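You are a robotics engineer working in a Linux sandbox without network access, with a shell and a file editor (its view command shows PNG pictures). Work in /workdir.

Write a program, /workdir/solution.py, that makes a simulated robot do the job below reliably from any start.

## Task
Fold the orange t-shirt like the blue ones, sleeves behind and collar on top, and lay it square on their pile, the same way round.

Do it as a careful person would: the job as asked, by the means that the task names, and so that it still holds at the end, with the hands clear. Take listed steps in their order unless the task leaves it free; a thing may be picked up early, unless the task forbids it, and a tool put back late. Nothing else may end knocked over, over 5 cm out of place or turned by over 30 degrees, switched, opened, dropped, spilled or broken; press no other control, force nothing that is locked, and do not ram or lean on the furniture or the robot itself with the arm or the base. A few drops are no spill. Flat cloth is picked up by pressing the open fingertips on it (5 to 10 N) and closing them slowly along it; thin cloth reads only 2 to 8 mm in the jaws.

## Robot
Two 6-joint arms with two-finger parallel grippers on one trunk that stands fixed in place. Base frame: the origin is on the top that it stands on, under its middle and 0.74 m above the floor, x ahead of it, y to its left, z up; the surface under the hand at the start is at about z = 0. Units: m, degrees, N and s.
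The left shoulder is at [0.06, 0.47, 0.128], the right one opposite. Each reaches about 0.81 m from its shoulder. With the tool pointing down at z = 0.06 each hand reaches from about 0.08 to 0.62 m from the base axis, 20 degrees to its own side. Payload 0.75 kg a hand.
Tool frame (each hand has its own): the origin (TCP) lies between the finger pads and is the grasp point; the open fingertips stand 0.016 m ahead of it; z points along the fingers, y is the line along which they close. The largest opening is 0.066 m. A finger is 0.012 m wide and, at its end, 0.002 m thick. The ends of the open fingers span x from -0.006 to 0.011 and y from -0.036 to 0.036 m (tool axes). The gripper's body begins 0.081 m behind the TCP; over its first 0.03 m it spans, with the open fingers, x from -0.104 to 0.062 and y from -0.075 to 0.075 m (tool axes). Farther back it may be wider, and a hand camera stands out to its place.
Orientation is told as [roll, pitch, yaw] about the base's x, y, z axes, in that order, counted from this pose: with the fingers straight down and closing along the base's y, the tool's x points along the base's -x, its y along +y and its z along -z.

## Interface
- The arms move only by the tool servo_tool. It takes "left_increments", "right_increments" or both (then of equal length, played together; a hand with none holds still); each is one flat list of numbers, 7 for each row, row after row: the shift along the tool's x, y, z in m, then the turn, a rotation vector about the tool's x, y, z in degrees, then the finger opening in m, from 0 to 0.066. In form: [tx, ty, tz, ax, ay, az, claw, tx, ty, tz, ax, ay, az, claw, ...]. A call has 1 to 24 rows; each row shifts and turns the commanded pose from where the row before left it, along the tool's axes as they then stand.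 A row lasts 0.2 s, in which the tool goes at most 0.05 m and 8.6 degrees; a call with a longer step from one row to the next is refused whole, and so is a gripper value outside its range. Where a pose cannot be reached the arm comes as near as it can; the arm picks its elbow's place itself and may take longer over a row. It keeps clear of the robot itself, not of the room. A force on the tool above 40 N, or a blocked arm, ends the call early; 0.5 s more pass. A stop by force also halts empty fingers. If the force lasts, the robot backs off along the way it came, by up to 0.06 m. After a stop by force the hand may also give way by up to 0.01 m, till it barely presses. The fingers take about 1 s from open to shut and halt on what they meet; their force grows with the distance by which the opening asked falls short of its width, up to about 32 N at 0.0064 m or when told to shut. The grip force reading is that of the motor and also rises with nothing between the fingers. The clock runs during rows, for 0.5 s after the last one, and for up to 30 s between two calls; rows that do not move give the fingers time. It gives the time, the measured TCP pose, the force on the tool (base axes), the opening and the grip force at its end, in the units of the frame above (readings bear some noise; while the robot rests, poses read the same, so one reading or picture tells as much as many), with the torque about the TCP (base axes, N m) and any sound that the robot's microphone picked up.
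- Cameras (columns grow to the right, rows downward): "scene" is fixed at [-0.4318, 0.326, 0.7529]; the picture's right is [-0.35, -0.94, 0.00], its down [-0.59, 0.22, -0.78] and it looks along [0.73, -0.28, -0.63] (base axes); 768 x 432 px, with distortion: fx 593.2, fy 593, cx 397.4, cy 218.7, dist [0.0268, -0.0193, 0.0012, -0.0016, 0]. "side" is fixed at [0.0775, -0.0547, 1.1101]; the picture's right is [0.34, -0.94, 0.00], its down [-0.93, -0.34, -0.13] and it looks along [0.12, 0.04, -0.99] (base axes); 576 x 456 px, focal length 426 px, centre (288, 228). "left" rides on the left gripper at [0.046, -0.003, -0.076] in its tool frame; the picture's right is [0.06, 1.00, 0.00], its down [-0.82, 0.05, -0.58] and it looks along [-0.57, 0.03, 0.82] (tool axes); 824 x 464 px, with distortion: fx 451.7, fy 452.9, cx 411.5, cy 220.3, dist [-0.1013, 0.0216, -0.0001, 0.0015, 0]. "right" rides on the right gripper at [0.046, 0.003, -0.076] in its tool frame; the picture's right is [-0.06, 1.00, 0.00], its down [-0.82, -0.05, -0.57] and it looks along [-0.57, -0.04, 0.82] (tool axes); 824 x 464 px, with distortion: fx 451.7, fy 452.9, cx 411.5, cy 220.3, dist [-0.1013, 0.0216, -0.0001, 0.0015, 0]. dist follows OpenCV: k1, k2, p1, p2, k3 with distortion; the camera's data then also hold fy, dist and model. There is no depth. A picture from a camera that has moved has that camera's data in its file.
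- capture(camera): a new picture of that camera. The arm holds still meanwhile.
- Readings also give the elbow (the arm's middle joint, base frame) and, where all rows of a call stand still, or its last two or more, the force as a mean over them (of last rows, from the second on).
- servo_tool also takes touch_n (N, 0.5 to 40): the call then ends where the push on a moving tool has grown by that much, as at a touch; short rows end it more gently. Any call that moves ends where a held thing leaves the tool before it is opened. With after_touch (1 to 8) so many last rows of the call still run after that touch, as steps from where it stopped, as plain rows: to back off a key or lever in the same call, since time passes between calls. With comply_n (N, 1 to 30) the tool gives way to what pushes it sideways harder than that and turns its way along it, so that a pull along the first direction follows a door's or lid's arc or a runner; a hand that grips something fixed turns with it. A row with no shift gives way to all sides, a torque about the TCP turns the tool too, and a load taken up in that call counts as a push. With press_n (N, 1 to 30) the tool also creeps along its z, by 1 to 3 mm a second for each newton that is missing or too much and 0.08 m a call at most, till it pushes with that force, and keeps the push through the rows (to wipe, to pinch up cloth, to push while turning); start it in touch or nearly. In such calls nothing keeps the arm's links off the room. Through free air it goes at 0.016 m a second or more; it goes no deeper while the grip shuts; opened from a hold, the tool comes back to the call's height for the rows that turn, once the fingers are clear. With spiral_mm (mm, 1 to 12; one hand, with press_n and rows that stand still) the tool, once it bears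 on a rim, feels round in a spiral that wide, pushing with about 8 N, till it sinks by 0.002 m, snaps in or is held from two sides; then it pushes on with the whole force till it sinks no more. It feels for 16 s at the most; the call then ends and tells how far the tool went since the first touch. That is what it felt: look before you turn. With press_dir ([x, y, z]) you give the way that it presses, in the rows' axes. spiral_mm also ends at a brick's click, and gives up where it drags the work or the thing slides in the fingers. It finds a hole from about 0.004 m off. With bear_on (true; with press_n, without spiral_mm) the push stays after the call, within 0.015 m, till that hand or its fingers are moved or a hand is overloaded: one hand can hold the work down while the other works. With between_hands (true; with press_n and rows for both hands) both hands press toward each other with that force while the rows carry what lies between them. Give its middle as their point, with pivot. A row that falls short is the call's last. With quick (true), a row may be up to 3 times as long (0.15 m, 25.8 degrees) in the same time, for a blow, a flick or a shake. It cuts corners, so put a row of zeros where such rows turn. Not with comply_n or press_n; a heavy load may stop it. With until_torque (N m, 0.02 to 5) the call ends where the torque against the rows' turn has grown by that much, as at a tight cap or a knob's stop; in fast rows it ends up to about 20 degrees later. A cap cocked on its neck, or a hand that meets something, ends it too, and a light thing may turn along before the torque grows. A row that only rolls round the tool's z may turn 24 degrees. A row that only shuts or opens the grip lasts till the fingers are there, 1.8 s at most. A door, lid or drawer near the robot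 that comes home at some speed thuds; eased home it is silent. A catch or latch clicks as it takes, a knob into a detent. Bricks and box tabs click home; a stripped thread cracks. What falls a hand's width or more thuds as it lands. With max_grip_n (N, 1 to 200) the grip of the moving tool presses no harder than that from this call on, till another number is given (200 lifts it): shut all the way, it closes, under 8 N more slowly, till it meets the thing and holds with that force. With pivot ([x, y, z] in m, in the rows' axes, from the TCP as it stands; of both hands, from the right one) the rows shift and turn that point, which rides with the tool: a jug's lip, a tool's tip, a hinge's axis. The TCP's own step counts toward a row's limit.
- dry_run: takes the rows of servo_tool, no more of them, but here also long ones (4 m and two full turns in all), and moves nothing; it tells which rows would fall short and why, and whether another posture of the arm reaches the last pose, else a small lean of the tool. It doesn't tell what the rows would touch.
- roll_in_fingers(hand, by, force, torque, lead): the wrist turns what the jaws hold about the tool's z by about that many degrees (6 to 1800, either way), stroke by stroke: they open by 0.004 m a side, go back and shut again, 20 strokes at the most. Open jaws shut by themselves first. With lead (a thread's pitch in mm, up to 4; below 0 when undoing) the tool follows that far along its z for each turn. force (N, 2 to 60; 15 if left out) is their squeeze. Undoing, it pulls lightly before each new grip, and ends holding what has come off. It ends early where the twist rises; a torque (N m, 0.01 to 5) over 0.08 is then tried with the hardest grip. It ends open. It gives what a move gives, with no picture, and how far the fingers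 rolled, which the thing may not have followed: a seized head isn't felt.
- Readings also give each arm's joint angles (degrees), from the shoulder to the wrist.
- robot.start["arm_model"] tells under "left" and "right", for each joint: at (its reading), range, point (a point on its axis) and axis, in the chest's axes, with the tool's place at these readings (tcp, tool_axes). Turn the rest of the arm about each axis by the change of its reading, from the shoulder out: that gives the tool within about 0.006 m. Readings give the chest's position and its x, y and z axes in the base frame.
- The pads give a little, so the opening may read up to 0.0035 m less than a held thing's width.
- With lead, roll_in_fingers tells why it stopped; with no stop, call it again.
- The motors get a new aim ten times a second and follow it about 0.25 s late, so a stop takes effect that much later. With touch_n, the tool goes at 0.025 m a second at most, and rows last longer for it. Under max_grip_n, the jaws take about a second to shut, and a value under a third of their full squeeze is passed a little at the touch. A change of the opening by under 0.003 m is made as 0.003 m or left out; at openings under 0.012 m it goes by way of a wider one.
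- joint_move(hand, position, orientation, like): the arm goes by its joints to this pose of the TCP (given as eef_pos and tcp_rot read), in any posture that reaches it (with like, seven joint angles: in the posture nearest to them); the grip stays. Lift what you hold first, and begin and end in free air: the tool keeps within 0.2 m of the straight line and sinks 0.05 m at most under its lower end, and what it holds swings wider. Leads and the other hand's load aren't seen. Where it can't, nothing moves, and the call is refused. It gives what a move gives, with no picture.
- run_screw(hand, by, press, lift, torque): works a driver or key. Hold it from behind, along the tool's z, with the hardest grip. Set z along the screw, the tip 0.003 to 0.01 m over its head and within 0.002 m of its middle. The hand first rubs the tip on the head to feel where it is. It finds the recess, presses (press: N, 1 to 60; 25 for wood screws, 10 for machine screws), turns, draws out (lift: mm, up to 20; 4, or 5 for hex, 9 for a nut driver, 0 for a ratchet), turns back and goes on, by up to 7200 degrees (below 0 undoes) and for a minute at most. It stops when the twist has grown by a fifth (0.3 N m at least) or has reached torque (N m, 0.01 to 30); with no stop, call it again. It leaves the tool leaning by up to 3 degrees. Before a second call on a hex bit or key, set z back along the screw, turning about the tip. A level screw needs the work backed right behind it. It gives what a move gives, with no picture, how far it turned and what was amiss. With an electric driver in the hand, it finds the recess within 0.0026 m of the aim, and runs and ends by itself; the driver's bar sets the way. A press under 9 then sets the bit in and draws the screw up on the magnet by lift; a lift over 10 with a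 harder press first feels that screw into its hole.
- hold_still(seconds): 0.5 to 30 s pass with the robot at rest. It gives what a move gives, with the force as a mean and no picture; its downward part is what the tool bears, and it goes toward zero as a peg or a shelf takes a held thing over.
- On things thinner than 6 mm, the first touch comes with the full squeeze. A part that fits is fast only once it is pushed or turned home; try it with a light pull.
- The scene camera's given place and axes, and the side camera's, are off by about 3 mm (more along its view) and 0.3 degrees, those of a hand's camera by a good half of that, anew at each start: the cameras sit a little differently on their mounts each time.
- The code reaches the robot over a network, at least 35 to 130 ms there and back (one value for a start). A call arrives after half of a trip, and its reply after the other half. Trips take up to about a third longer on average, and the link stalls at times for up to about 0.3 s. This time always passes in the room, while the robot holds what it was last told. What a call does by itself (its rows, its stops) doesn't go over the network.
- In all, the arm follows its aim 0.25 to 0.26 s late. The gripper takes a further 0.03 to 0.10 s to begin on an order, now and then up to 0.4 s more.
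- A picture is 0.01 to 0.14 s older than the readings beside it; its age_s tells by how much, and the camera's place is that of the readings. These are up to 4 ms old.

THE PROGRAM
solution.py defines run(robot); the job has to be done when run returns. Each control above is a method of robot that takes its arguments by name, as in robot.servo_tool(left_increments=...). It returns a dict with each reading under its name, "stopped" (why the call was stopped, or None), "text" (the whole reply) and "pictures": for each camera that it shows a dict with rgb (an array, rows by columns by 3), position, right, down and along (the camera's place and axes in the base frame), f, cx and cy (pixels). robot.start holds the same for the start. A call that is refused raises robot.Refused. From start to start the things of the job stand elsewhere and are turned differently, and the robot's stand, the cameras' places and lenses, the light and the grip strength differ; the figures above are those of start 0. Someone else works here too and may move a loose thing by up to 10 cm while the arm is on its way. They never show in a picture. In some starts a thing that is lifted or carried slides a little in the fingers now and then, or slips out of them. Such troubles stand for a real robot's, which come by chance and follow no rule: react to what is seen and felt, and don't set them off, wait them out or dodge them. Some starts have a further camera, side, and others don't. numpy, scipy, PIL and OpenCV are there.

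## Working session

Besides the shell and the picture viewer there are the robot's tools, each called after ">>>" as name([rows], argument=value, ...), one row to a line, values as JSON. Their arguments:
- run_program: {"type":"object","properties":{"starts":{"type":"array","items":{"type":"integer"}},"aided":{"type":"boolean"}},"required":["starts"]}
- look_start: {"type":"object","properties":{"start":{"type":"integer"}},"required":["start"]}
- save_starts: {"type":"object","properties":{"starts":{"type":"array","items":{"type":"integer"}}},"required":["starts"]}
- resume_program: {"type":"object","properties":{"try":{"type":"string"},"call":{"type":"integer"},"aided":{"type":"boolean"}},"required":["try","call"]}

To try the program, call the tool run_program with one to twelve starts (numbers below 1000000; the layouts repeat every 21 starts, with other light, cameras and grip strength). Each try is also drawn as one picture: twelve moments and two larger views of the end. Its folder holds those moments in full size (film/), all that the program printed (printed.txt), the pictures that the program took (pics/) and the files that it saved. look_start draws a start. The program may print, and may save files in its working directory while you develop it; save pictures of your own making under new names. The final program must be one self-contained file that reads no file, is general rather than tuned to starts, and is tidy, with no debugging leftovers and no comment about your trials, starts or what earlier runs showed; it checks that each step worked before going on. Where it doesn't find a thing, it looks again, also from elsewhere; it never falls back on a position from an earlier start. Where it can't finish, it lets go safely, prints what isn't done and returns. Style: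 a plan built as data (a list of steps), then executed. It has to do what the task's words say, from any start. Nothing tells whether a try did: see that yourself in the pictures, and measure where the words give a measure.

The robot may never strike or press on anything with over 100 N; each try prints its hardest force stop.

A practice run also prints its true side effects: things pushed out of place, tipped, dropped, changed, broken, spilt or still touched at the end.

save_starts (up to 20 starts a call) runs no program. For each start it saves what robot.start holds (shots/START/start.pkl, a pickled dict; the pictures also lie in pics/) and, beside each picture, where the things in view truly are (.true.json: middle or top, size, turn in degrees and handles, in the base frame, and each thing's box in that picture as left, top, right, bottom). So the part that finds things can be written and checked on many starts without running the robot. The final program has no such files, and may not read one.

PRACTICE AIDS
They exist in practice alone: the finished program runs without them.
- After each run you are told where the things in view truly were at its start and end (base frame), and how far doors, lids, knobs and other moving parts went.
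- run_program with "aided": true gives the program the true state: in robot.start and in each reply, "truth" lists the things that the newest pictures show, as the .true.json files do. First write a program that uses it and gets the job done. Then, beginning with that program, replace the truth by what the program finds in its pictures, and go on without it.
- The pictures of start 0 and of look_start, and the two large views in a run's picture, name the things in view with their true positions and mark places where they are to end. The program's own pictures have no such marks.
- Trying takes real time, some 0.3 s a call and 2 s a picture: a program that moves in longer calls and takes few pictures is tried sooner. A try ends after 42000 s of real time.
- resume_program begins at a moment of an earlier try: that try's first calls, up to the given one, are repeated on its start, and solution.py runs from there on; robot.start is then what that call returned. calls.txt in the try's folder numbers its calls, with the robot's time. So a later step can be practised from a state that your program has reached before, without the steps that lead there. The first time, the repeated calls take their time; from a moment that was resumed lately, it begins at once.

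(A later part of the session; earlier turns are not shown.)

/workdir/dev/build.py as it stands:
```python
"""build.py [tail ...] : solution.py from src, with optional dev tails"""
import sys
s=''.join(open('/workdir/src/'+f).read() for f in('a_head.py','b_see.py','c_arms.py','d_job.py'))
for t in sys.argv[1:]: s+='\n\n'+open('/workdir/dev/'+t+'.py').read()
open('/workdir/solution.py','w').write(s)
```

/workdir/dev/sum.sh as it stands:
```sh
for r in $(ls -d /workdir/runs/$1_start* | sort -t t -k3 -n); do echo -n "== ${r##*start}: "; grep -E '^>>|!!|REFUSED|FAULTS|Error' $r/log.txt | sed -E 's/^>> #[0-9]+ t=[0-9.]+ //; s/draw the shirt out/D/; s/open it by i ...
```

>>> run_program(starts=[2100,2101,2102,2104,2105,2107,2108,2111,2112,2118,2119,2120], aided=true)

```text
start 2100: the program ran to its end; ended at 794 s after 589 calls; force stops 0; side effects: none; picture: runs/072_start2100/film.png
truly, at the start (base frame, m): orange t-shirt middle [0.158, 0.187, 0.028], its own corners (two of the hem, then the upper outer ends) [[0.125, 0.147, 0.002], [0.131, 0.208, 0.002], [0.089, 0.219, 0.01], [0.189, 0.125, 0.001]], the middle of its top edge [0.211, 0.22, 0.016], 20% lying open; folded blue t-shirt middle [0.259, -0.218, 0.031], turned -107.0 degrees; folded blue t-shirt middle [0.258, -0.214, 0.01], turned -109.0 degrees; shallow washing basket middle [0.48, 0.65, 0.03], turned -90.0 degrees
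truly, at the end (base frame, m): orange t-shirt middle [0.257, -0.222, 0.053], its own corners (two of the hem, then the upper outer ends) [[0.35, -0.171, 0.043], [0.306, -0.25, 0.046], [0.306, -0.235, 0.044], [0.264, -0.236, 0.045]], the middle of its top edge [0.381, -0.233, 0.041], 34% lying open; shallow washing basket middle [0.48, 0.65, 0.03], turned -90.0 degrees; folded blue t-shirt middle [0.259, -0.218, 0.031], turned -107.0 degrees; folded blue t-shirt middle [0.258, -0.214, 0.01], turned -109.0 degrees

start 2101: the program ran to its end; ended at 890 s after 630 calls; force stops 0; side effects: none; picture: runs/072_start2101/film.png
truly, at the start (base frame, m): orange t-shirt middle [0.12, 0.149, 0.028], its own corners (two of the hem, then the upper outer ends) [[0.072, 0.13, 0.002], [0.106, 0.181, 0.002], [0.073, 0.21, 0.01], [0.118, 0.08, 0.001]], the middle of its top edge [0.182, 0.154, 0.016], 20% lying open; shallow washing basket middle [0.43, 0.6, 0.03], turned -90.0 degrees; folded blue t-shirt middle [0.073, -0.228, 0.031], turned -75.0 degrees
truly, at the end (base frame, m): orange t-shirt middle [0.382, 0.08, 0.017], its own corners (two of the hem, then the upper outer ends) [[0.379, 0.173, 0.027], [0.212, 0.157, 0.002], [0.268, 0.246, 0.008], [0.488, -0.069, 0.029]], the middle of its top edge [0.439, 0.124, 0.002], 34% lying open; shallow washing basket middle [0.43, 0.6, 0.03], turned -90.0 degrees

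start 2102: the program ran to its end; ended at 826 s after 613 calls; force stops 1, the hardest at 58 N; side effects: none; picture: runs/072_start2102/film.png
truly, at the start (base frame, m): orange t-shirt middle [0.147, 0.06, 0.028], its own corners (two of the hem, then the upper outer ends) [[0.117, 0.018, 0.002], [0.117, 0.08, 0.002], [0.075, 0.087, 0.01], [0.182, 0.001, 0.001]], the middle of its top edge [0.196, 0.098, 0.015], 20% lying open; folded blue t-shirt middle [0.207, -0.188, 0.031], turned -96.0 degrees; shallow washing basket middle [0.43, 0.6, 0.03], turned -90.0 degrees; folded blue t-shirt middle [0.206, -0.19, 0.01], turned -99.0 degrees
truly, at the end (base frame, m): orange t-shirt middle [0.339, 0.206, 0.016], its own corners (two of the hem, then the upper outer ends) [[0.381, 0.353, 0.01], [0.279, 0.23, 0.001], [0.491, 0.036, 0.013], [0.241, 0.305, 0.001]], the middle of its top edge [0.274, 0.098, 0.002], 38% lying open; shallow washing basket middle [0.427, 0.605, 0.03], turned -92.0 degrees

start 2104: the program ran to its end; ended at 222 s after 172 calls; force stops 0; side effects: none; picture: runs/072_start2104/film.png
truly, at the start (base frame, m): orange t-shirt middle [0.069, 0.162, 0.028], its own corners (two of the hem, then the upper outer ends) [[0.037, 0.122, 0.002], [0.041, 0.184, 0.002], [-0.001, 0.193, 0.01], [0.102, 0.102, 0.001]], the middle of its top edge [0.121, 0.197, 0.015], 20% lying open; folded blue t-shirt middle [0.099, -0.216, 0.031], turned -107.0 degrees; folded blue t-shirt middle [0.097, -0.212, 0.01], turned -109.0 degrees
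truly, at the end (base frame, m): orange t-shirt middle [0.092, -0.215, 0.053], its own corners (two of the hem, then the upper outer ends) [[0.172, -0.189, 0.051], [0.151, -0.26, 0.046], [0.144, -0.216, 0.043], [0.084, -0.236, 0.049]], the middle of its top edge [0.213, -0.235, 0.042], 32% lying open; shallow washing basket middle [0.43, 0.65, 0.03], turned -90.0 degrees

start 2105: the program ran to its end; ended at 899 s after 621 calls; force stops 0; side effects: none; picture: runs/072_start2105/film.png
truly, at the start (base frame, m): orange t-shirt middle [0.237, 0.173, 0.028], its own corners (two of the hem, then the upper outer ends) [[0.193, 0.146, 0.002], [0.218, 0.202, 0.002], [0.182, 0.226, 0.01], [0.246, 0.104, 0.001]], the middle of its top edge [0.298, 0.187, 0.016], 20% lying open; folded blue t-shirt middle [0.24, -0.265, 0.031], turned -90.0 degrees; folded blue t-shirt middle [0.239, -0.263, 0.01], turned -92.0 degrees; shallow washing basket middle [0.48, 0.65, 0.03], turned -90.0 degrees
truly, at the end (base frame, m): orange t-shirt middle [0.371, 0.165, 0.015], its own corners (two of the hem, then the upper outer ends) [[0.239, 0.225, 0.009], [0.423, 0.357, 0.021], [0.225, 0.201, 0.004], [0.507, 0.016, 0.031]], the middle of its top edge [0.349, 0.016, 0.002], 42% lying open; shallow washing basket middle [0.48, 0.65, 0.03], turned -90.0 degrees; folded blue t-shirt middle [0.24, -0.265, 0.031], turned -90.0 degrees; folded blue t-shirt middle [0.239, -0.263, 0.01], turned -92.0 degrees

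start 2107: the program ran to its end; ended at 628 s after 474 calls; force stops 4, the hardest at 40 N; side effects: none; picture: runs/072_start2107/film.png
truly, at the start (base frame, m): orange t-shirt middle [0.158, 0.177, 0.028], its own corners (two of the hem, then the upper outer ends) [[0.121, 0.141, 0.002], [0.133, 0.201, 0.002], [0.092, 0.215, 0.01], [0.183, 0.112, 0.001]], the middle of its top edge [0.214, 0.205, 0.015], 20% lying open; folded blue t-shirt middle [0.24, -0.138, 0.031], turned -64.0 degrees; folded blue t-shirt middle [0.237, -0.138, 0.01], turned -66.0 degrees; shallow washing basket middle [0.48, 0.65, 0.03], turned -90.0 degrees
truly, at the end (base frame, m): orange t-shirt middle [0.372, 0.309, 0.023], its own corners (two of the hem, then the upper outer ends) [[0.256, 0.393, 0.001], [0.457, 0.209, 0.001], [0.552, 0.194, 0.007], [0.295, 0.406, 0.001]], the middle of its top edge [0.39, 0.326, 0.003], 29% lying open; shallow washing basket middle [0.48, 0.65, 0.03], turned -90.0 degrees

start 2108: the program ran to its end; ended at 855 s after 600 calls; force stops 0; side effects: none; picture: runs/072_start2108/film.png
truly, at the start (base frame, m): orange t-shirt middle [0.148, 0.184, 0.028], its own corners (two of the hem, then the upper outer ends) [[0.115, 0.145, 0.002], [0.121, 0.206, 0.002], [0.079, 0.217, 0.01], [0.178, 0.121, 0.001]], the middle of its top edge [0.201, 0.217, 0.016], 20% lying open; folded blue t-shirt middle [0.199, -0.216, 0.031], turned -62.0 degrees; folded blue t-shirt middle [0.196, -0.217, 0.01], turned -65.0 degrees; shallow washing basket middle [0.48, 0.65, 0.03], turned -90.0 degrees
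truly, at the end (base frame, m): orange t-shirt middle [0.35, 0.188, 0.005], its own corners (two of the hem, then the upper outer ends) [[0.14, 0.358, 0.002], [0.116, 0.061, 0.005], [0.393, 0.045, 0.028], [0.444, 0.372, 0.001]], the middle of its top edge [0.541, 0.166, 0.002], 90% lying open; shallow washing basket middle [0.48, 0.65, 0.03], turned -90.0 degrees; folded blue t-shirt middle [0.2, -0.216, 0.031], turned -61.0 degrees

start 2111: the program ran to its end; ended at 850 s after 607 calls; force stops 0; side effects: none; picture: runs/072_start2111/film.png
truly, at the start (base frame, m): orange t-shirt middle [0.162, 0.073, 0.028], its own corners (two of the hem, then the upper outer ends) [[0.139, 0.027, 0.002], [0.13, 0.087, 0.002], [0.087, 0.087, 0.01], [0.207, 0.02, 0.001]], the middle of its top edge [0.205, 0.118, 0.015], 20% lying open; folded blue t-shirt middle [0.254, -0.226, 0.031], turned -115.0 degrees; folded blue t-shirt middle [0.252, -0.218, 0.01], turned -118.0 degrees
truly, at the end (base frame, m): orange t-shirt middle [0.318, 0.195, 0.008], its own corners (two of the hem, then the upper outer ends) [[0.188, 0.336, 0.002], [0.183, 0.146, 0.002], [0.311, 0.039, 0.024], [0.417, 0.403, 0.001]], the middle of its top edge [0.495, 0.16, 0.002], 70% lying open; shallow washing basket middle [0.48, 0.55, 0.03], turned -90.0 degrees; folded blue t-shirt middle [0.254, -0.226, 0.031], turned -115.0 degrees; folded blue t-shirt middle [0.252, -0.218, 0.01], turned -118.0 degrees

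start 2112: the program ran to its end; ended at 815 s after 601 calls; force stops 0; side effects: none; picture: runs/072_start2112/film.png
truly, at the start (base frame, m): orange t-shirt middle [0.187, 0.094, 0.028], its own corners (two of the hem, then the upper outer ends) [[0.145, 0.065, 0.002], [0.167, 0.123, 0.002], [0.129, 0.144, 0.01], [0.2, 0.027, 0.001]], the middle of its top edge [0.247, 0.113, 0.015], 20% lying open; shallow washing basket middle [0.43, 0.6, 0.03], turned -90.0 degrees; folded blue t-shirt middle [0.071, -0.226, 0.031], turned -111.0 degrees
truly, at the end (base frame, m): orange t-shirt middle [0.068, -0.24, 0.052], its own corners (two of the hem, then the upper outer ends) [[0.142, -0.18, 0.059], [0.122, -0.297, 0.048], [0.106, -0.24, 0.047], [0.085, -0.222, 0.043]], the middle of its top edge [0.185, -0.257, 0.039], 32% lying open; shallow washing basket middle [0.43, 0.6, 0.03], turned -90.0 degrees

start 2118: the program ran to its end; ended at 335 s after 235 calls; force stops 0; side effects: none; picture: runs/072_start2118/film.png
truly, at the start (base frame, m): orange t-shirt middle [0.245, 0.071, 0.028], its own corners (two of the hem, then the upper outer ends) [[0.212, 0.032, 0.002], [0.218, 0.093, 0.002], [0.176, 0.104, 0.01], [0.276, 0.01, 0.001]], the middle of its top edge [0.298, 0.105, 0.016], 20% lying open; folded blue t-shirt middle [0.22, -0.255, 0.031], turned -105.0 degrees; folded blue t-shirt middle [0.219, -0.252, 0.01], turned -108.0 degrees; shallow washing basket middle [0.48, 0.55, 0.03], turned -90.0 degrees
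truly, at the end (base frame, m): orange t-shirt middle [0.211, -0.258, 0.057], its own corners (two of the hem, then the upper outer ends) [[0.299, -0.229, 0.043], [0.279, -0.261, 0.043], [0.219, -0.24, 0.043], [0.259, -0.273, 0.053]], the middle of its top edge [0.322, -0.308, 0.043], 28% lying open; shallow washing basket middle [0.48, 0.55, 0.03], turned -90.0 degrees; folded blue t-shirt middle [0.22, -0.255, 0.031], turned -105.0 degrees; folded blue t-shirt middle [0.219, -0.252, 0.01], turned -108.0 degrees

start 2119: the program ran to its end; ended at 267 s after 181 calls; force stops 0; side effects: none; picture: runs/072_start2119/film.png
truly, at the start (base frame, m): orange t-shirt middle [0.213, 0.08, 0.028], its own corners (two of the hem, then the upper outer ends) [[0.17, 0.053, 0.002], [0.194, 0.11, 0.002], [0.157, 0.133, 0.01], [0.224, 0.012, 0.001]], the middle of its top edge [0.274, 0.096, 0.016], 20% lying open; folded blue t-shirt middle [0.266, -0.271, 0.031], turned -73.0 degrees; folded blue t-shirt middle [0.264, -0.264, 0.01], turned -76.0 degrees
truly, at the end (base frame, m): orange t-shirt middle [0.248, -0.273, 0.058], its own corners (two of the hem, then the upper outer ends) [[0.31, -0.224, 0.048], [0.312, -0.256, 0.047], [0.28, -0.219, 0.043], [0.273, -0.294, 0.054]], the middle of its top edge [0.327, -0.243, 0.043], 27% lying open; shallow washing basket middle [0.482, 0.559, 0.03], turned -91.0 degrees; folded blue t-shirt middle [0.266, -0.271, 0.031], turned -73.0 degrees; folded blue t-shirt middle [0.264, -0.264, 0.01], turned -76.0 degrees

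start 2120: the program ran to its end; ended at 348 s after 248 calls; force stops 0; side effects: none; picture: runs/072_start2120/film.png
truly, at the start (base frame, m): orange t-shirt middle [0.228, 0.053, 0.028], its own corners (two of the hem, then the upper outer ends) [[0.183, 0.027, 0.002], [0.21, 0.083, 0.002], [0.174, 0.107, 0.01], [0.236, -0.016, 0.001]], the middle of its top edge [0.289, 0.066, 0.015], 20% lying open; folded blue t-shirt middle [0.222, -0.246, 0.031], turned -81.0 degrees; folded blue t-shirt middle [0.222, -0.237, 0.01], turned -84.0 degrees; shallow washing basket middle [0.48, 0.55, 0.03], turned -90.0 degrees
truly, at the end (base frame, m): orange t-shirt middle [0.215, -0.25, 0.056], its own corners (two of the hem, then the upper outer ends) [[0.279, -0.209, 0.043], [0.291, -0.257, 0.047], [0.255, -0.213, 0.043], [0.225, -0.272, 0.052]], the middle of its top edge [0.304, -0.232, 0.043], 29% lying open; shallow washing basket middle [0.48, 0.55, 0.03], turned -90.0 degrees; folded blue t-shirt middle [0.222, -0.246, 0.031], turned -81.0 degrees; folded blue t-shirt middle [0.222, -0.237, 0.01], turned -84.0 degrees
```

```bash
cd /workdir; python3 dev/build.py; bash dev/sum.sh 072; cd dev; python3 t22.py 072
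```

```text
== 2100: D E C   the right hand holds no cloth C   the right hand holds no cloth D E S C D D E D D E C   the right hand holds no cloth D D E D D E D D E D E S P H Z     FAULTS (10+15j) pile's 0.80 size 1.71 out 1.26 square 0.63 middle 0.46 print 0.53 smooth 0.75 pile 0.00 NOT t=793.7 real=11361
== 2101: D D D E S P H Z     FAULTS (-8+18j) pile's 0.80 size 0.88 out 1.15 square 0.31 middle 0.09 print 0.59 smooth 0.66 pile 0.00   the shirt sticks out U   the right hand holds no cloth E D D D E D D E S F P H Z     FAULTS (-3+19j) pile's 0.84 size 1.21 out 1.26 square 0.47 middle 0.22 print 0.23 smooth 0.69 pile 0.00   the shirt differs from the pile in size, sticks out U P H Z     FAULTS (-1+1j) pile's 0.66 size 1.29 out 1.26 square 0.29 middle 0.11 print 0.65 smooth 0.85 pile 0.00   the shirt differs from the pile in size, sticks out U D E D NOT t=890.1 real=13105
== 2102: D E C   the shirt no longer lies as it was seen C   the shirt no longer lies as it was seen D E S F P H Z     FAULTS (-1+14j) pile's 0.61 size 1.13 out 0.91 square 0.44 middle 0.10 print 0.97 smooth 0.73 pile 0.00   the shirt differs from the pile in size U P P P C   !! #325 servo_tool: stopped in row 1 (left hand): the force on the tool passed its limit at 58 N (the readin   stopped in row 1 (left hand): the force on the tool passed its limit at 58 N (the readings are from after th C D E S F P   !! #447 servo_tool: stopped in row 1 (left hand): the held thing left the tool; the commanded pose is now th   stopped in row 1 (left hand): the held thing left the tool; the commanded pose is now the measured one P   the left hand holds no cloth P   the left hand holds no cloth P   the left hand holds no cloth P D E D E NOT t=825.5 real=11760
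== 2104: D E C   the left hand holds no cloth C S P   !! #114 servo_tool: left hand out of reach, approached as far as the arm can: row 1 (row 1: the arm is stret   !! #115 servo_tool: left hand out of reach, approached as far as the arm can: row 1 (row 1: the arm is stret H Z     FAULTS (4+10j) pile's 0.43 size 0.88 out 0.68 square 0.24 middle 0.11 print 0.12 smooth 0.61 pile 0.00 DONE t=222.0 real=3682
== 2105: D E C S P H Z     FAULTS (-1+3j) pile's 0.57 size 1.04 out 0.79 square 0.66 middle 0.18 print 1.52 smooth 1.28 pile 0.00   the shirt differs from the pile in size, has a fold across its print, is not smooth U P H P   !! #215 servo_tool: right hand out of reach, approached as far as the arm can: row 1 (row 1: joint 2 at its    !! #216 servo_tool: right hand out of reach, approached as far as the arm can: row 1 (row 1: joint 2 at its    !! #217 servo_tool: right hand out of reach, approached as far as the arm can: row 1 (row 1: joint 2 at its  P S   the place to pinch is out of reach C S (dry r other) P H P C D E S P H Z     FAULTS (9-3j) pile's 0.61 size 0.71 out 1.38 square 1.11 middle 0.99 print 0.29 smooth 0.76 pile 0.00   the shirt sticks out, is not square U P P C S C NOT t=898.2 real=13094
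== 2107: D E C C   the right hand holds no cloth D E S F P P   !! #192 servo_tool: stopped in row 1 (right hand): the force on the tool passed its limit at 40 N (the readi   stopped in row 1 (right hand): the force on the tool passed its limit at 40 N (the readings are from after t P   !! #206 servo_tool: right hand out of reach, approached as far as the arm can: row 1 (row 1: joint 2 at its    !! #207 servo_tool: stopped in row 1 (right hand): the force on the tool passed its limit at 40 N (the readi   stopped in row 1 (right hand): the force on the tool passed its limit at 40 N (the readings are from after t P   !! #221 servo_tool: stopped in row 1 (right hand): the force on the tool passed its limit at 40 N (the readi   stopped in row 1 (right hand): the force on the tool passed its limit at 40 N (the readings are from after t P   !! #235 servo_tool: right hand out of reach, approached as far as the arm can: row 1 (row 1: joint 2 at its    a place was out of reach   !! #236 servo_tool: stopped in row 1 (right hand): the force on the tool passed its limit at 40 N (the readi   while letting go: stopped in row 1 (right hand): the force on the tool passed its limit at 40 N (the reading C C D E D E S F P H   !! #428 servo_tool: right hand out of reach, approached as far as the arm can: row 4 (row 4: the arm is stre   a place was out of reach   !! #431 servo_tool: right hand out of reach, approached as far as the arm can: row 2 (row 2: joint 6 at its    while letting go: a place was out of reach   !! #434 servo_tool: right hand out of reach, approached as far as the arm can: row 1 (row 1: joint 6 at its    while letting go: a place was out of reach   !! #435 servo_tool: right hand out of reach, approached as far as the arm can: row 1 (row 1: joint 6 at its    while letting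 go: a place was out of reach   !! #436 servo_tool: right hand out of reach, approached as far as the arm can: row 1 (row 1: joint 6 at its    a place was out of reach   !! #438 servo_tool: right hand out of reach, approached as far as the arm can: row 2 (row 2: joint 6 at its    while letting go: a place was out of reach   !! #439 servo_tool: right hand out of reach, approached as far as the arm can: row 1 (row 1: joint 6 at its    while letting go: a place was out of reach   !! #440 servo_tool: right hand out of reach, approached as far as the arm can: row 1 (row 1: joint 6 at its    while letting go: a place was out of reach   !! #441 servo_tool: right hand out of reach, approached as far as the arm can: row 1 (row 1: joint 6 at its    a place was out of reach   !! #443 servo_tool: right hand out of reach, approached as far as the arm can: row 2 (row 2: joint 6 at its    while letting go: stopped in row 3 (right hand): the arm was blocked; the commanded pose is now the measured   !! #444 servo_tool: right hand out of reach, approached as far as the arm can: row 1 (row 1: joint 6 at its    while letting go: a place was out of reach   !! #445 servo_tool: right hand out of reach, approached as far as the arm can: row 1 (row 1: joint 6 at its    while letting go: a place was out of reach   !! #446 servo_tool: right hand out of reach, approached as far as the arm can: row 1 (row 1: joint 6 at its    a place was out of reach   !! #447 servo_tool: stopped in row 1 (right hand): the arm was blocked; the commanded pose is now the measur   while letting go: stopped in row 1 (right hand): the arm was blocked; the commanded pose is now the measured   !! #448 servo_tool: right hand out of reach, approached as far as the arm can: row 1 (row 1: joint 6 at its    while letting go: stopped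 in row 2 (right hand): the arm was blocked; the commanded pose is now the measured   !! #449 servo_tool: right hand out of reach, approached as far as the arm can: row 1 (row 1: joint 6 at its    while letting go: a place was out of reach   !! #450 servo_tool: right hand out of reach, approached as far as the arm can: row 1 (row 1: joint 6 at its    a place was out of reach   !! #452 servo_tool: right hand out of reach, approached as far as the arm can: row 2 (row 2: joint 6 at its    while letting go: stopped in row 3 (right hand): the arm was blocked; the commanded pose is now the measured   !! #453 servo_tool: right hand out of reach, approached as far as the arm can: row 1 (row 1: joint 6 at its    while letting go: a place was out of reach   !! #454 servo_tool: right hand out of reach, approached as far as the arm can: row 1 (row 1: joint 6 at its    while letting go: a place was out of reach   !! #455 servo_tool: right hand out of reach, approached as far as the arm can: row 1 (row 1: joint 6 at its    a place was out of reach   !! #457 servo_tool: right hand out of reach, approached as far as the arm can: row 2 (row 2: joint 6 at its    while letting go: a place was out of reach   !! #458 servo_tool: right hand out of reach, approached as far as the arm can: row 1 (row 1: joint 6 at its    while letting go: a place was out of reach   !! #459 servo_tool: right hand out of reach, approached as far as the arm can: row 1 (row 1: joint 6 at its    while letting go: a place was out of reach   !! #460 servo_tool: right hand out of reach, approached as far as the arm can: row 1 (row 1: joint 6 at its    a place was out of reach   !! #462 servo_tool: right hand out of reach, approached as far as the arm can: row 2 (row 2: joint 6 at its    while letting go: a place was out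 of reach   !! #463 servo_tool: right hand out of reach, approached as far as the arm can: row 1 (row 1: joint 6 at its    while letting go: a place was out of reach   !! #464 servo_tool: right hand out of reach, approached as far as the arm can: row 1 (row 1: joint 6 at its    while letting go: a place was out of reach   !! #465 servo_tool: right hand out of reach, approached as far as the arm can: row 1 (row 1: joint 6 at its    a place was out of reach   !! #467 servo_tool: right hand out of reach, approached as far as the arm can: row 2 (row 2: joint 6 at its    while letting go: a place was out of reach   !! #468 servo_tool: right hand out of reach, approached as far as the arm can: row 1 (row 1: joint 6 at its    while letting go: a place was out of reach   !! #469 servo_tool: right hand out of reach, approached as far as the arm can: row 1 (row 1: joint 6 at its    while letting go: a place was out of reach   !! #470 servo_tool: right hand out of reach, approached as far as the arm can: row 1 (row 1: joint 6 at its    a place was out of reach   !! #472 servo_tool: right hand out of reach, approached as far as the arm can: row 2 (row 2: joint 6 at its    while letting go: a place was out of reach   !! #473 servo_tool: right hand out of reach, approached as far as the arm can: row 1 (row 1: joint 6 at its    while letting go: a place was out of reach   !! #474 servo_tool: right hand out of reach, approached as far as the arm can: row 1 (row 1: joint 6 at its    while letting go: a place was out of reach NOT t=554.9 real=7734
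== 2108: D E S P P P H Z     FAULTS (-28+10j) pile's 1.52 size 1.04 out 2.09 square 0.59 middle 0.07 print 0.19 smooth 0.85 pile 0.00   the shirt has an edge off the pile's, differs from the pile in size, sticks out U   the left hand holds no cloth     FAULTS (-26+13j) pile's 1.34 size 1.04 out 1.85 square 0.58 middle 0.32 print 0.18 smooth 0.77 pile 0.00   the shirt has an edge off the pile's, differs from the pile in size, sticks out U   !! #212 servo_tool: stopped in row 1 (left hand): the held thing left the tool; the commanded pose is now th   stopped in row 1 (left hand): the held thing left the tool; the commanded pose is now the measured one     FAULTS (-26+10j) pile's 1.30 size 0.96 out 1.85 square 0.62 middle 0.34 print 0.30 smooth 0.79 pile 0.00   the shirt has an edge off the pile's, sticks out D D E D D E D D D E C   the right hand holds no cloth C D E S F P P C   the right hand holds no cloth P NOT t=855.2 real=12255
== 2111: D E S C D E S F P P P   !! #209 servo_tool: stopped in row 8 (right hand): the held thing left the tool; the commanded pose is now t   stopped in row 8 (right hand): the held thing left the tool; the commanded pose is now the measured one D E C S P H Z     FAULTS (4-2j) pile's 0.48 size 0.63 out 1.03 square 1.23 middle 0.69 print 1.24 smooth 0.84 pile 0.00   the shirt sticks out, is not square, has a fold across its print U   the place to pinch is out of reach D D E D E C D E S F P P   !! #597 servo_tool: stopped in row 15 (right hand): the held thing left the tool; the commanded pose is now    stopped in row 15 (right hand): the held thing left the tool; the commanded pose is now the measured one NOT t=849.9 real=12097
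== 2112: D E C D E   the right hand holds no cloth E D E S P H Z     FAULTS (10+12j) pile's 0.66 size 1.88 out 1.38 square 0.72 middle 0.32 print 0.11 smooth 0.64 pile 0.00   the shirt differs from the pile in size, sticks out U P P C D E C S F P H Z     FAULTS (-10+7j) pile's 1.07 size 1.63 out 1.62 square 0.30 middle 0.31 print 1.02 smooth 0.96 pile 0.00   the shirt has an edge off the pile's, differs from the pile in size, sticks out, has a fold across its print U P H Z     FAULTS (10-4j) pile's 1.07 size 1.46 out 1.74 square 0.72 middle 0.40 print 0.15 smooth 0.90 pile 0.00 NOT t=814.9 real=11809
== 2118: D E C D D E D E S P H Z     FAULTS (4+1j) pile's 0.34 size 0.46 out 0.79 square 0.68 middle 0.29 print 0.43 smooth 0.77 pile 0.00 DONE t=335.1 real=5309
== 2119: D E C   the right hand holds no cloth C S P H Z     FAULTS (-7+1j) pile's 0.39 size 0.21 out 0.44 square 0.76 middle 0.55 print -0.93 smooth 0.54 pile 0.00 DONE t=266.9 real=3791
== 2120: D E C S P P P P P H Z     FAULTS 6j pile's 0.34 size 0.79 out 0.79 square 0.29 middle 0.09 print -0.48 smooth 0.60 pile 0.00 DONE t=348.1 real=4778
072:2100 top 0.078 open 0.34 | size 240 224 mid  11   2 turn   6 fill 0.893 area 0.0489 print 0.0039 at -41  11 | a [-106.  125.] b [-112.  109.] box [-116.  135. -117.  115.]
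072:2101 top 0.080 open 0.32 | size 245 218 mid  -2   6 turn   2 fill 0.867 area 0.0472 print 0.0038 at -42   7 | a [-123.  106.] b [-95. 112.] box [-126.  121. -106.  114.]
072:2101 top 0.080 open 0.32 | size 247 219 mid  -0   6 turn   2 fill 0.861 area 0.0474 print 0.0040 at -36   3 | a [-122.  117.] b [-97. 114.] box [-127.  126. -103.  115.]
072:2101 top 0.082 open 0.32 | size 248 219 mid   3  -8 turn   7 fill 0.862 area 0.0477 print 0.0038 at -39   4 | a [-120.  117.] b [-117.   96.] box [-128.  131. -125.  101.]
072:2102 top 0.092 open 0.32 | size 242 212 mid   2   2 turn  -4 fill 0.887 area 0.0464 print 0.0037 at -35   5 | a [-116.  113.] b [-101.  108.] box [-120.  125. -106.  111.]
072:2104 top 0.087 open 0.32 | size 235 211 mid   7   0 turn   1 fill 0.900 area 0.0454 print 0.0041 at -36   9 | a [-107.  115.] b [-102.  103.] box [-110.  125. -105.  106.]
072:2105 top 0.097 open 0.26 | size 219 203 mid  -1  -1 turn   4 fill 0.863 area 0.0390 print 0.0034 at -42   3 | a [-105.  101.] b [-97.  97.] box [-108.  106. -107.  106.]
072:2105 top 0.093 open 0.27 | size 229 197 mid  14  -2 turn   7 fill 0.842 area 0.0388 print 0.0039 at -31 -14 | a [-101.  117.] b [-94.  91.] box [-107.  137.  -98.  100.]
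072:2108 top 0.072 open 0.32 | size 247 208 mid -27   3 turn  -2 fill 0.887 area 0.0464 print 0.0040 at -37   4 | a [-148.   92.] b [-96. 104.] box [-152.   96. -104.  109.]
072:2108 top 0.072 open 0.32 | size 245 213 mid -23   3 turn  -1 fill 0.870 area 0.0461 print 0.0040 at -32  -0 | a [-144.   90.] b [-97. 107.] box [-145.   99. -104.  110.]
072:2108 top 0.071 open 0.32 | size 246 211 mid -25   2 turn  -1 fill 0.868 area 0.0459 print 0.0040 at -30  -2 | a [-143.   90.] b [-99. 105.] box [-146.   98. -105.  109.]
072:2111 top 0.087 open 0.30 | size 243 206 mid   9  -8 turn  -0 fill 0.815 area 0.0415 print 0.0035 at -34  -6 | a [-104.  112.] b [-102.   93.] box [-112.  131. -111.   95.]
072:2112 top 0.078 open 0.34 | size 230 227 mid  14  -0 turn   5 fill 0.894 area 0.0475 print 0.0041 at -36  10 | a [-100.  120.] b [-111.  107.] box [-108.  131. -119.  116.]
072:2112 top 0.083 open 0.34 | size 268 222 mid -11  -8 turn   4 fill 0.827 area 0.0501 print 0.0036 at -25  11 | a [-135.  113.] b [-117.  102.] box [-143.  126. -122.  106.]
072:2112 top 0.087 open 0.32 | size 243 213 mid  14 -13 turn   5 fill 0.866 area 0.0457 print 0.0040 at -33  -4 | a [-103.  124.] b [-115.   90.] box [-105.  138. -124.  100.]
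072:2118 top 0.087 open 0.28 | size 238 196 mid   3   0 turn   4 fill 0.855 area 0.0407 print 0.0039 at -35  -1 | a [-107.  113.] b [-93.  95.] box [-114.  127.  -98.  102.]
072:2119 top 0.092 open 0.27 | size 227 197 mid  -1  -3 turn   4 fill 0.886 area 0.0403 print 0.0046 at -31 -13 | a [-113.  109.] b [-95.  93.] box [-117.  115. -101.   98.]
072:2120 top 0.088 open 0.29 | size 229 215 mid   6  -4 turn   5 fill 0.861 area 0.0432 print 0.0041 at -32  -6 | a [-104.  116.] b [-109.   95.] box [-108.  126. -116.  100.]
```

View /workdir/view/b.png

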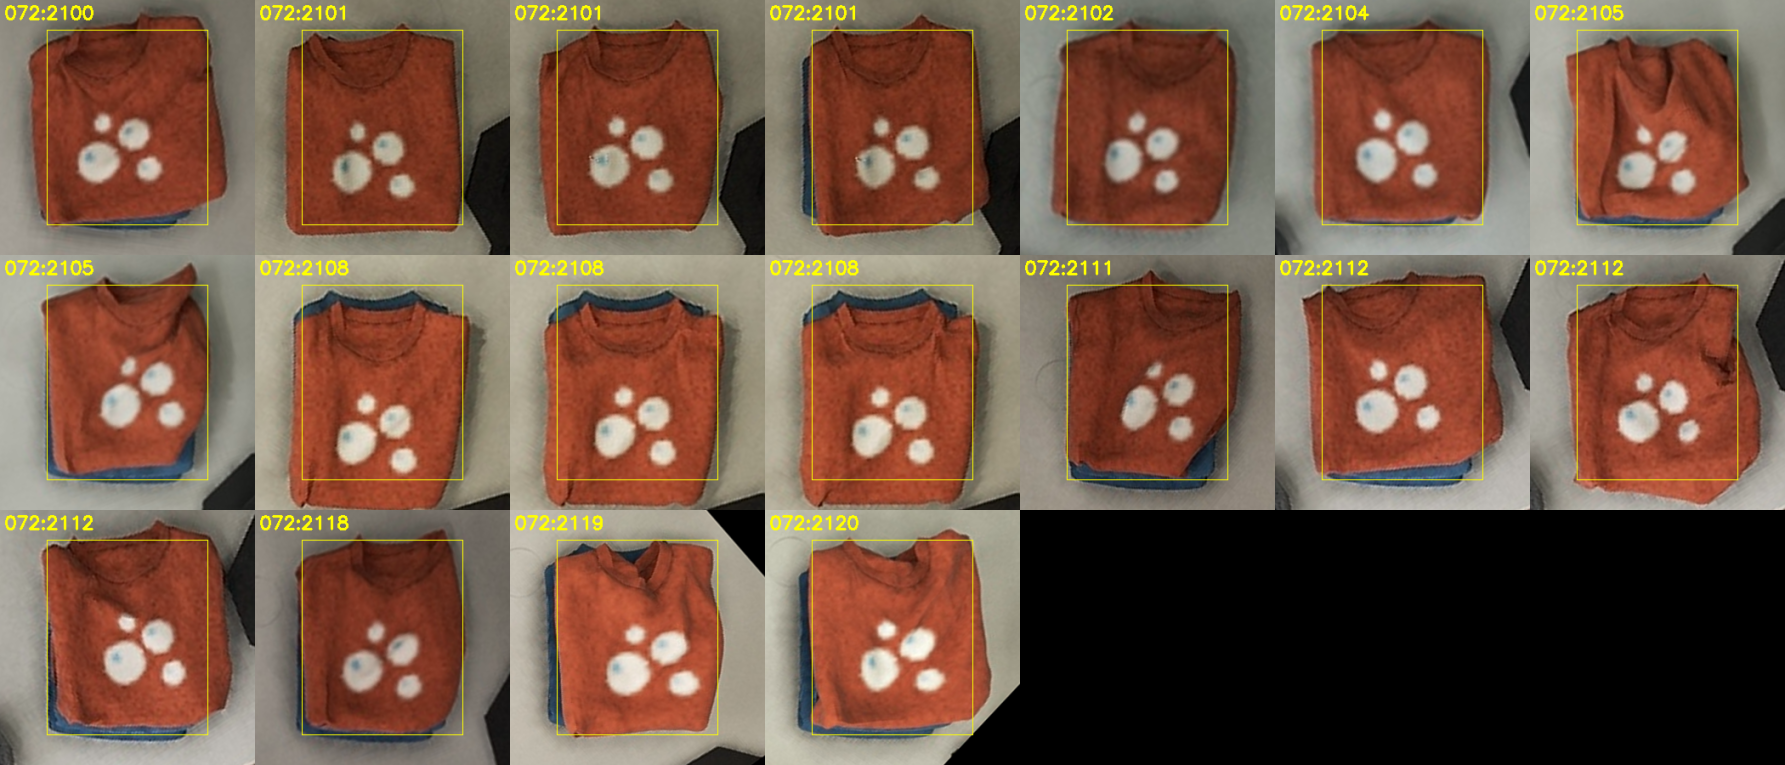

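```bash
cd /workdir/dev; cat story2.py gv.py looks.py; python3 gv.py "open it by hem" 170 072
```

```text
"""story2.py out.png size run-number start... : one row of looks a start"""
from story import *
S=int(sys.argv[2]); rows=[story('/workdir/runs/%s_start%s'%(sys.argv[3],s),S) for s in sys.argv[4:]]
rows=[r[1:] for r in rows]; n=min(int(__import__("os").environ.get("N",8)),max(map(len,rows)))
mont(sum([r+[r[0]*0]*(-len(r)%n) for r in rows],[]),n,sys.argv[1])
"""gv.py step-prefix size runs... : state and grips of a step, zoomed, with the next look"""
from util import *
import glob
pre,S=sys.argv[1],int(sys.argv[2]); ims=[];labs=[]
for pat in sys.argv[3:]:
  for r in sorted(glob.glob('/workdir/runs/'+pat+('' if 'start' in pat else '*'))):
    last={}; step=''; pend=False
    for n,name,kw,d in load(r):
        if name!='mark': last.update(d.get('pictures') or {}); continue
        if kw=='look':
            pic=last['side']; t=d['truth_now']
            if pend: ims.append(cv2.resize(ortho(pic,.004,.001,(.05,.6),(-.12,.43)),(S,S),interpolation=cv2.INTER_AREA)); labs.append('-> %d'%n); pend=False
        if kw=='print' and not d['text'].startswith(' '): step=d['text']
        if kw=='grips' and step.startswith(pre) and not pend and 'right' in d['grips']:
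            g=d['grips']['right']; c=g[0]; w=.1; X,Y=(c.real-w,c.real+w),(c.imag-w,c.imag+w); res=2*w/S
            im=ortho(pic,.008,res,X,Y)[:S,:S]; im=cv2.resize(im,(S,S)); px=lambda p:(int((Y[1]-p.imag)/res),int((X[1]-p.real)/res))
            im=np.clip(im.astype(float)*1.3,0,255).astype(np.uint8)
            u=g[1]/abs(g[1])*1j*g[2]/2; cv2.line(im,px(c-u),px(c+u),(0,255,255),1)
            for p,col in zip(t['own_corners']+[t['neck']],[(255,0,0),(255,0,0),(0,200,0),(0,200,0),(255,0,255)]): cv2.circle(im,px(complex(*p[:2])),3,col,-1)
            ims.append(im); labs.append('%s#%d'%(r.split('start')[1],n)); pend=True
    if pend: ims.append(ims[-1]*0); labs.append('')
mont(ims,8,'/workdir/view/b.png',1,labs)
import sys,glob,os; sys.path.insert(0,'/workdir/dev'); sys.path.insert(0,'/workdir')
from util import *
def looks(pattern):
    """[(label, seen, truth, previous step, left_at, pile, next step)] cached"""
    out=[]
    for run in sorted(glob.glob('/workdir/runs/'+pattern)):
        c=run+'/looks.pkl'
        if not os.path.exists(c):
            L=[]; prev=''
            for n,name,kw,d in load(run):
                if name!='mark': continue
                if kw=='print':
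                    if not d['text'].startswith(' '): prev=d['text']; L[-1]['next']=prev
                    else: prev='!'+prev
                if kw=='look': L.append(dict(label='%s#%d'%(run.split('start')[-1],n),seen=d['seen'],truth=d['truth_now'],prev=prev,left_at=d['left_at'],pile=d['pile'],next=''))
            pickle.dump(L,open(c,'wb'))
        out+=pickle.load(open(c,'rb'))
    return out
def draw(S,sh,l,marks=(),size=200,text=''):
    im=np.full(S.CELLS+(3,),200,np.uint8); im[abs(sh.seen)<.5]=120; im[sh.seen>.5]=(60,110,220)
    px=lambda p:(int(round((p-S.CORNER).imag/S.CELL)),int(round((p-S.CORNER).real/S.CELL)))
    t=l['truth']
    if t:
        for p,c in zip(t['own_corners']+[t['neck']],[(255,0,0),(255,0,0),(0,200,0),(0,200,0),(255,0,255)]): cv2.circle(im,px(p[0]+1j*p[1]),4,c,-1)
    for m,c in marks:
        m=np.atleast_1d(m)
        if len(m)==1: cv2.circle(im,px(m[0]),7,c,2)
        else: cv2.polylines(im,[np.array([px(p) for p in m])],False,c,2)
    im=cv2.resize(im[25:345,170:490][::-1,::-1],(size,size),interpolation=cv2.INTER_AREA)
    cv2.putText(im,l['label'],(2,11),0,.4,(0,0,0),1); cv2.putText(im,text,(2,size-4),0,.4,(0,0,0),1); return im
```

View /workdir/view/b.png

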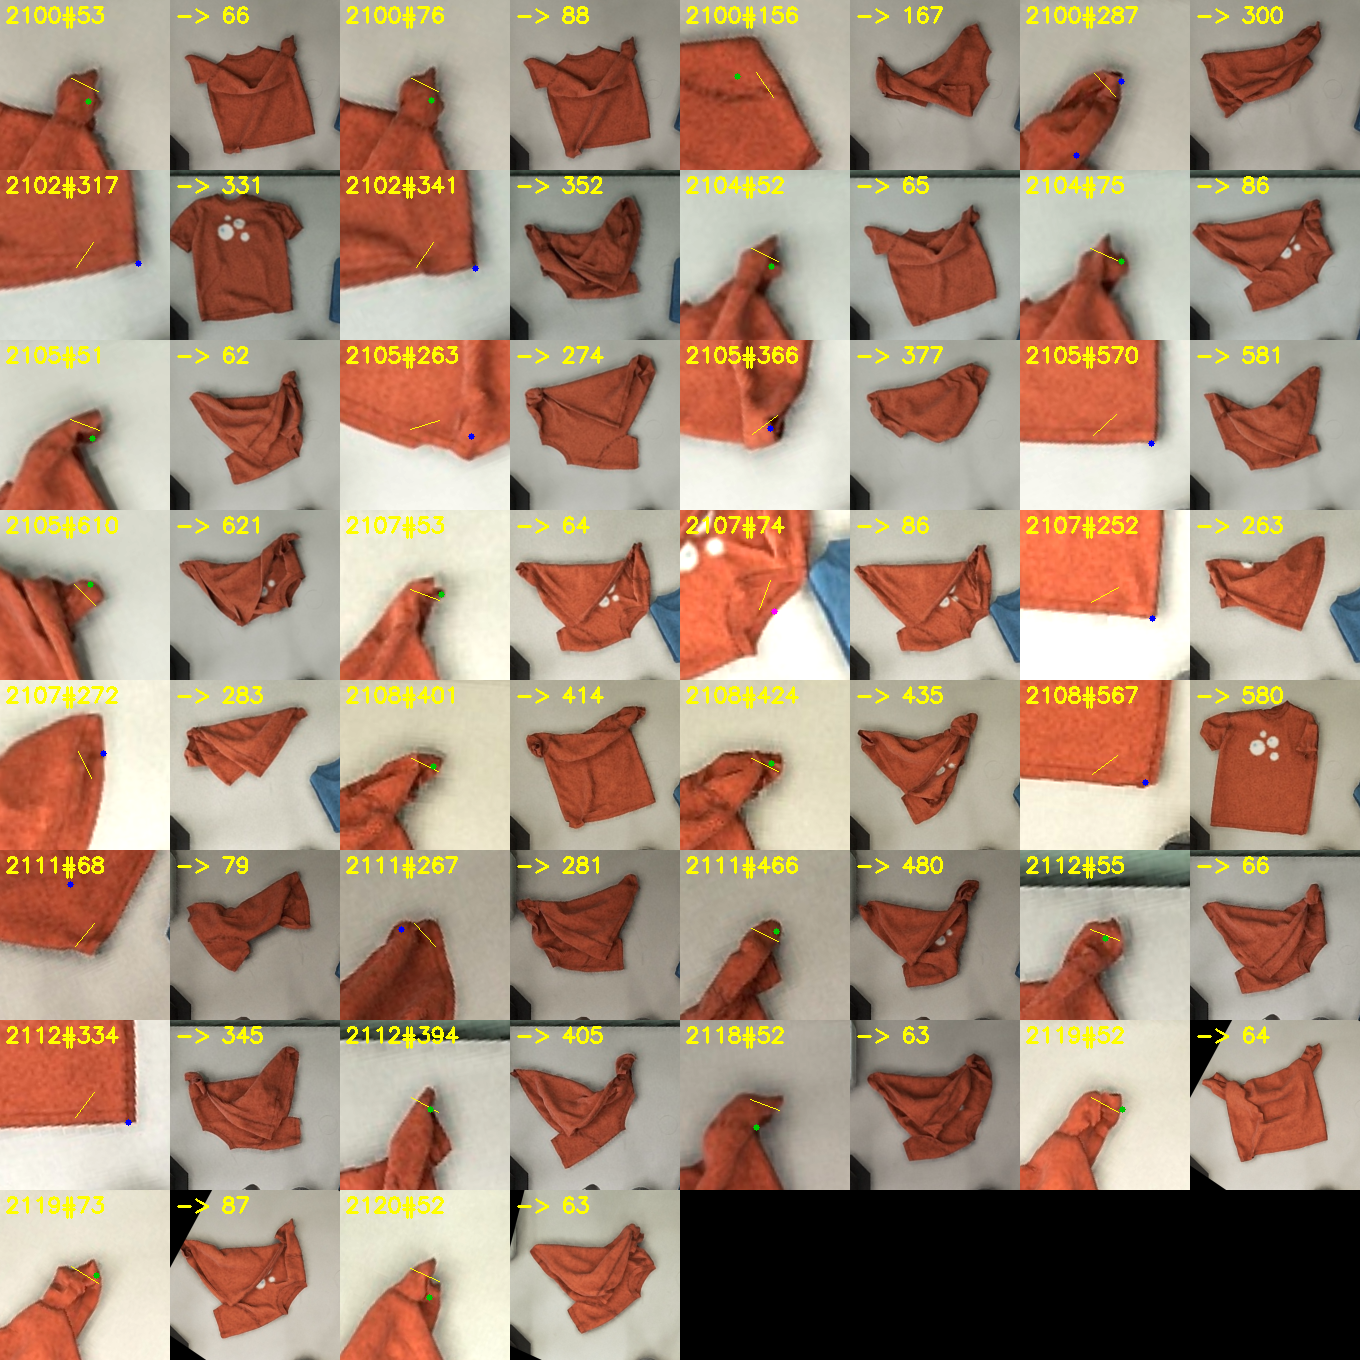

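```bash
cd /workdir/dev; cat story.py | head -40; N=10 python3 story2.py ../view/a.png 190 072 2100 2101
```

```text
"""story.py out.png cols size run... : every look (from above, truth marks, grips) labelled with the step taken"""
import sys,glob; sys.path.insert(0,'/workdir/dev')
from util import *
XR,YR=(-.03,.63),(-.18,.48)
SHORT={'draw':'draw','open it by hem':'C','open':'ends','lay its':'chest','lay it across by a sl':'V','lay it ac':'S','spread':'spread','turn it':'F','turn the':'V','fold':'H','lay it on':'Z','take':'U','The':'DONE','Not':'notdone'}
def story(run,S=240,hang=False):
    res=(XR[1]-XR[0])/S; px=lambda p:(int(round((YR[1]-p[1])/res)),int(round((XR[1]-p[0])/res)))
    out=[]; last={}; top=None
    for n,name,kw,d in load(run):
        if name!='mark': last.update(d.get('pictures') or {}); continue
        if kw=='look':
            if 'side' in last: im=cv2.resize(ortho(last['side'],.004,res/2,XR,YR),(S,S),interpolation=cv2.INTER_AREA)
            else: im=cv2.resize(ortho(last['scene'],.004,res/2,XR,YR),(S,S),interpolation=cv2.INTER_AREA)
            t=d.get('truth_now')
            if t:
                for p,c in zip(t['own_corners']+[t['neck']],[(255,0,0),(255,0,0),(0,200,0),(0,200,0),(255,0,255)]): cv2.circle(im,px(p),3,c,-1)
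            top=['%s #%d'%(run.split('start')[-1],n),im]; out.append(top)
        elif kw=='print' and top:
            t=d['text']; top[0]+=' '+next((v for k,v in SHORT.items() if t.startswith(k)),'!'+t.strip()[:22])
        elif kw=='grips' and top:
            for h,g in d['grips'].items(): cv2.putText(top[1],h[0].upper(),tuple(np.add(px((g[0].real,g[0].imag)),(-4,4)).tolist()),0,.4,(0,255,255),1)
        elif kw=='hang' and hang:
            out.append(['hang #%d'%n,cv2.resize(last['scene']['rgb'][:,130:562,::-1],(S,S),interpolation=cv2.INTER_AREA)])
    for l,im in out: cv2.putText(im,l,(3,13),0,.42,(0,0,0),3); cv2.putText(im,l,(3,13),0,.42,(255,255,255),1)
    return [x[1] for x in out]
if __name__=='__main__':
    cols,S=int(sys.argv[2]),int(sys.argv[3]); ims=[]
    for r in sys.argv[4:]:
        a=story('/workdir/runs/'+r.rstrip('h'),S,r.endswith('h')); ims+=a+[a[0]*0]*(-len(a)%cols)
    mont(ims,cols,sys.argv[1])
```

View /workdir/view/a.png

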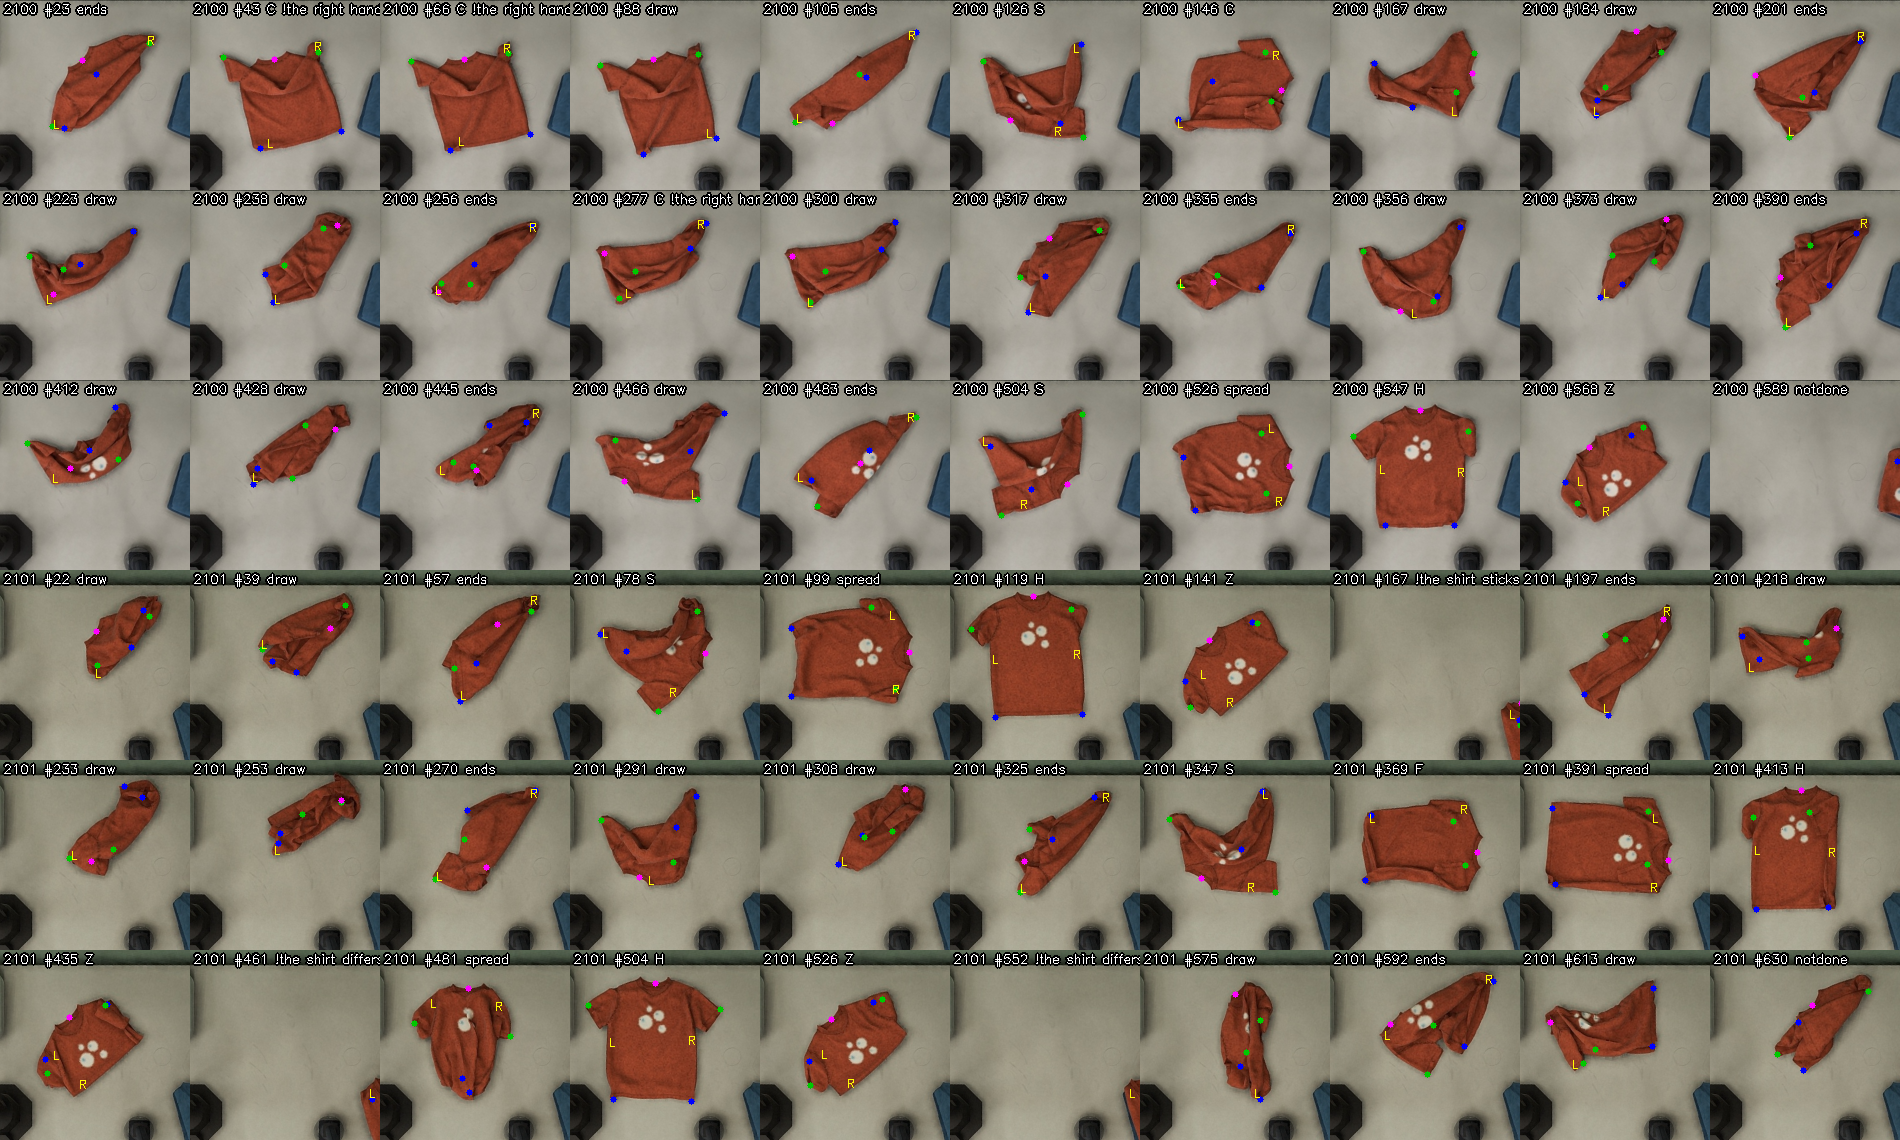

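```bash
cd /workdir/dev; N=10 python3 story2.py ../view/a.png 190 072 2102 2105;  N=10 python3 story2.py ../view/c.png 190 072 2107 2108; N=10 python3 story2.py ../view/d.png 190 072 2111 2112
```

```text
(no output)
```

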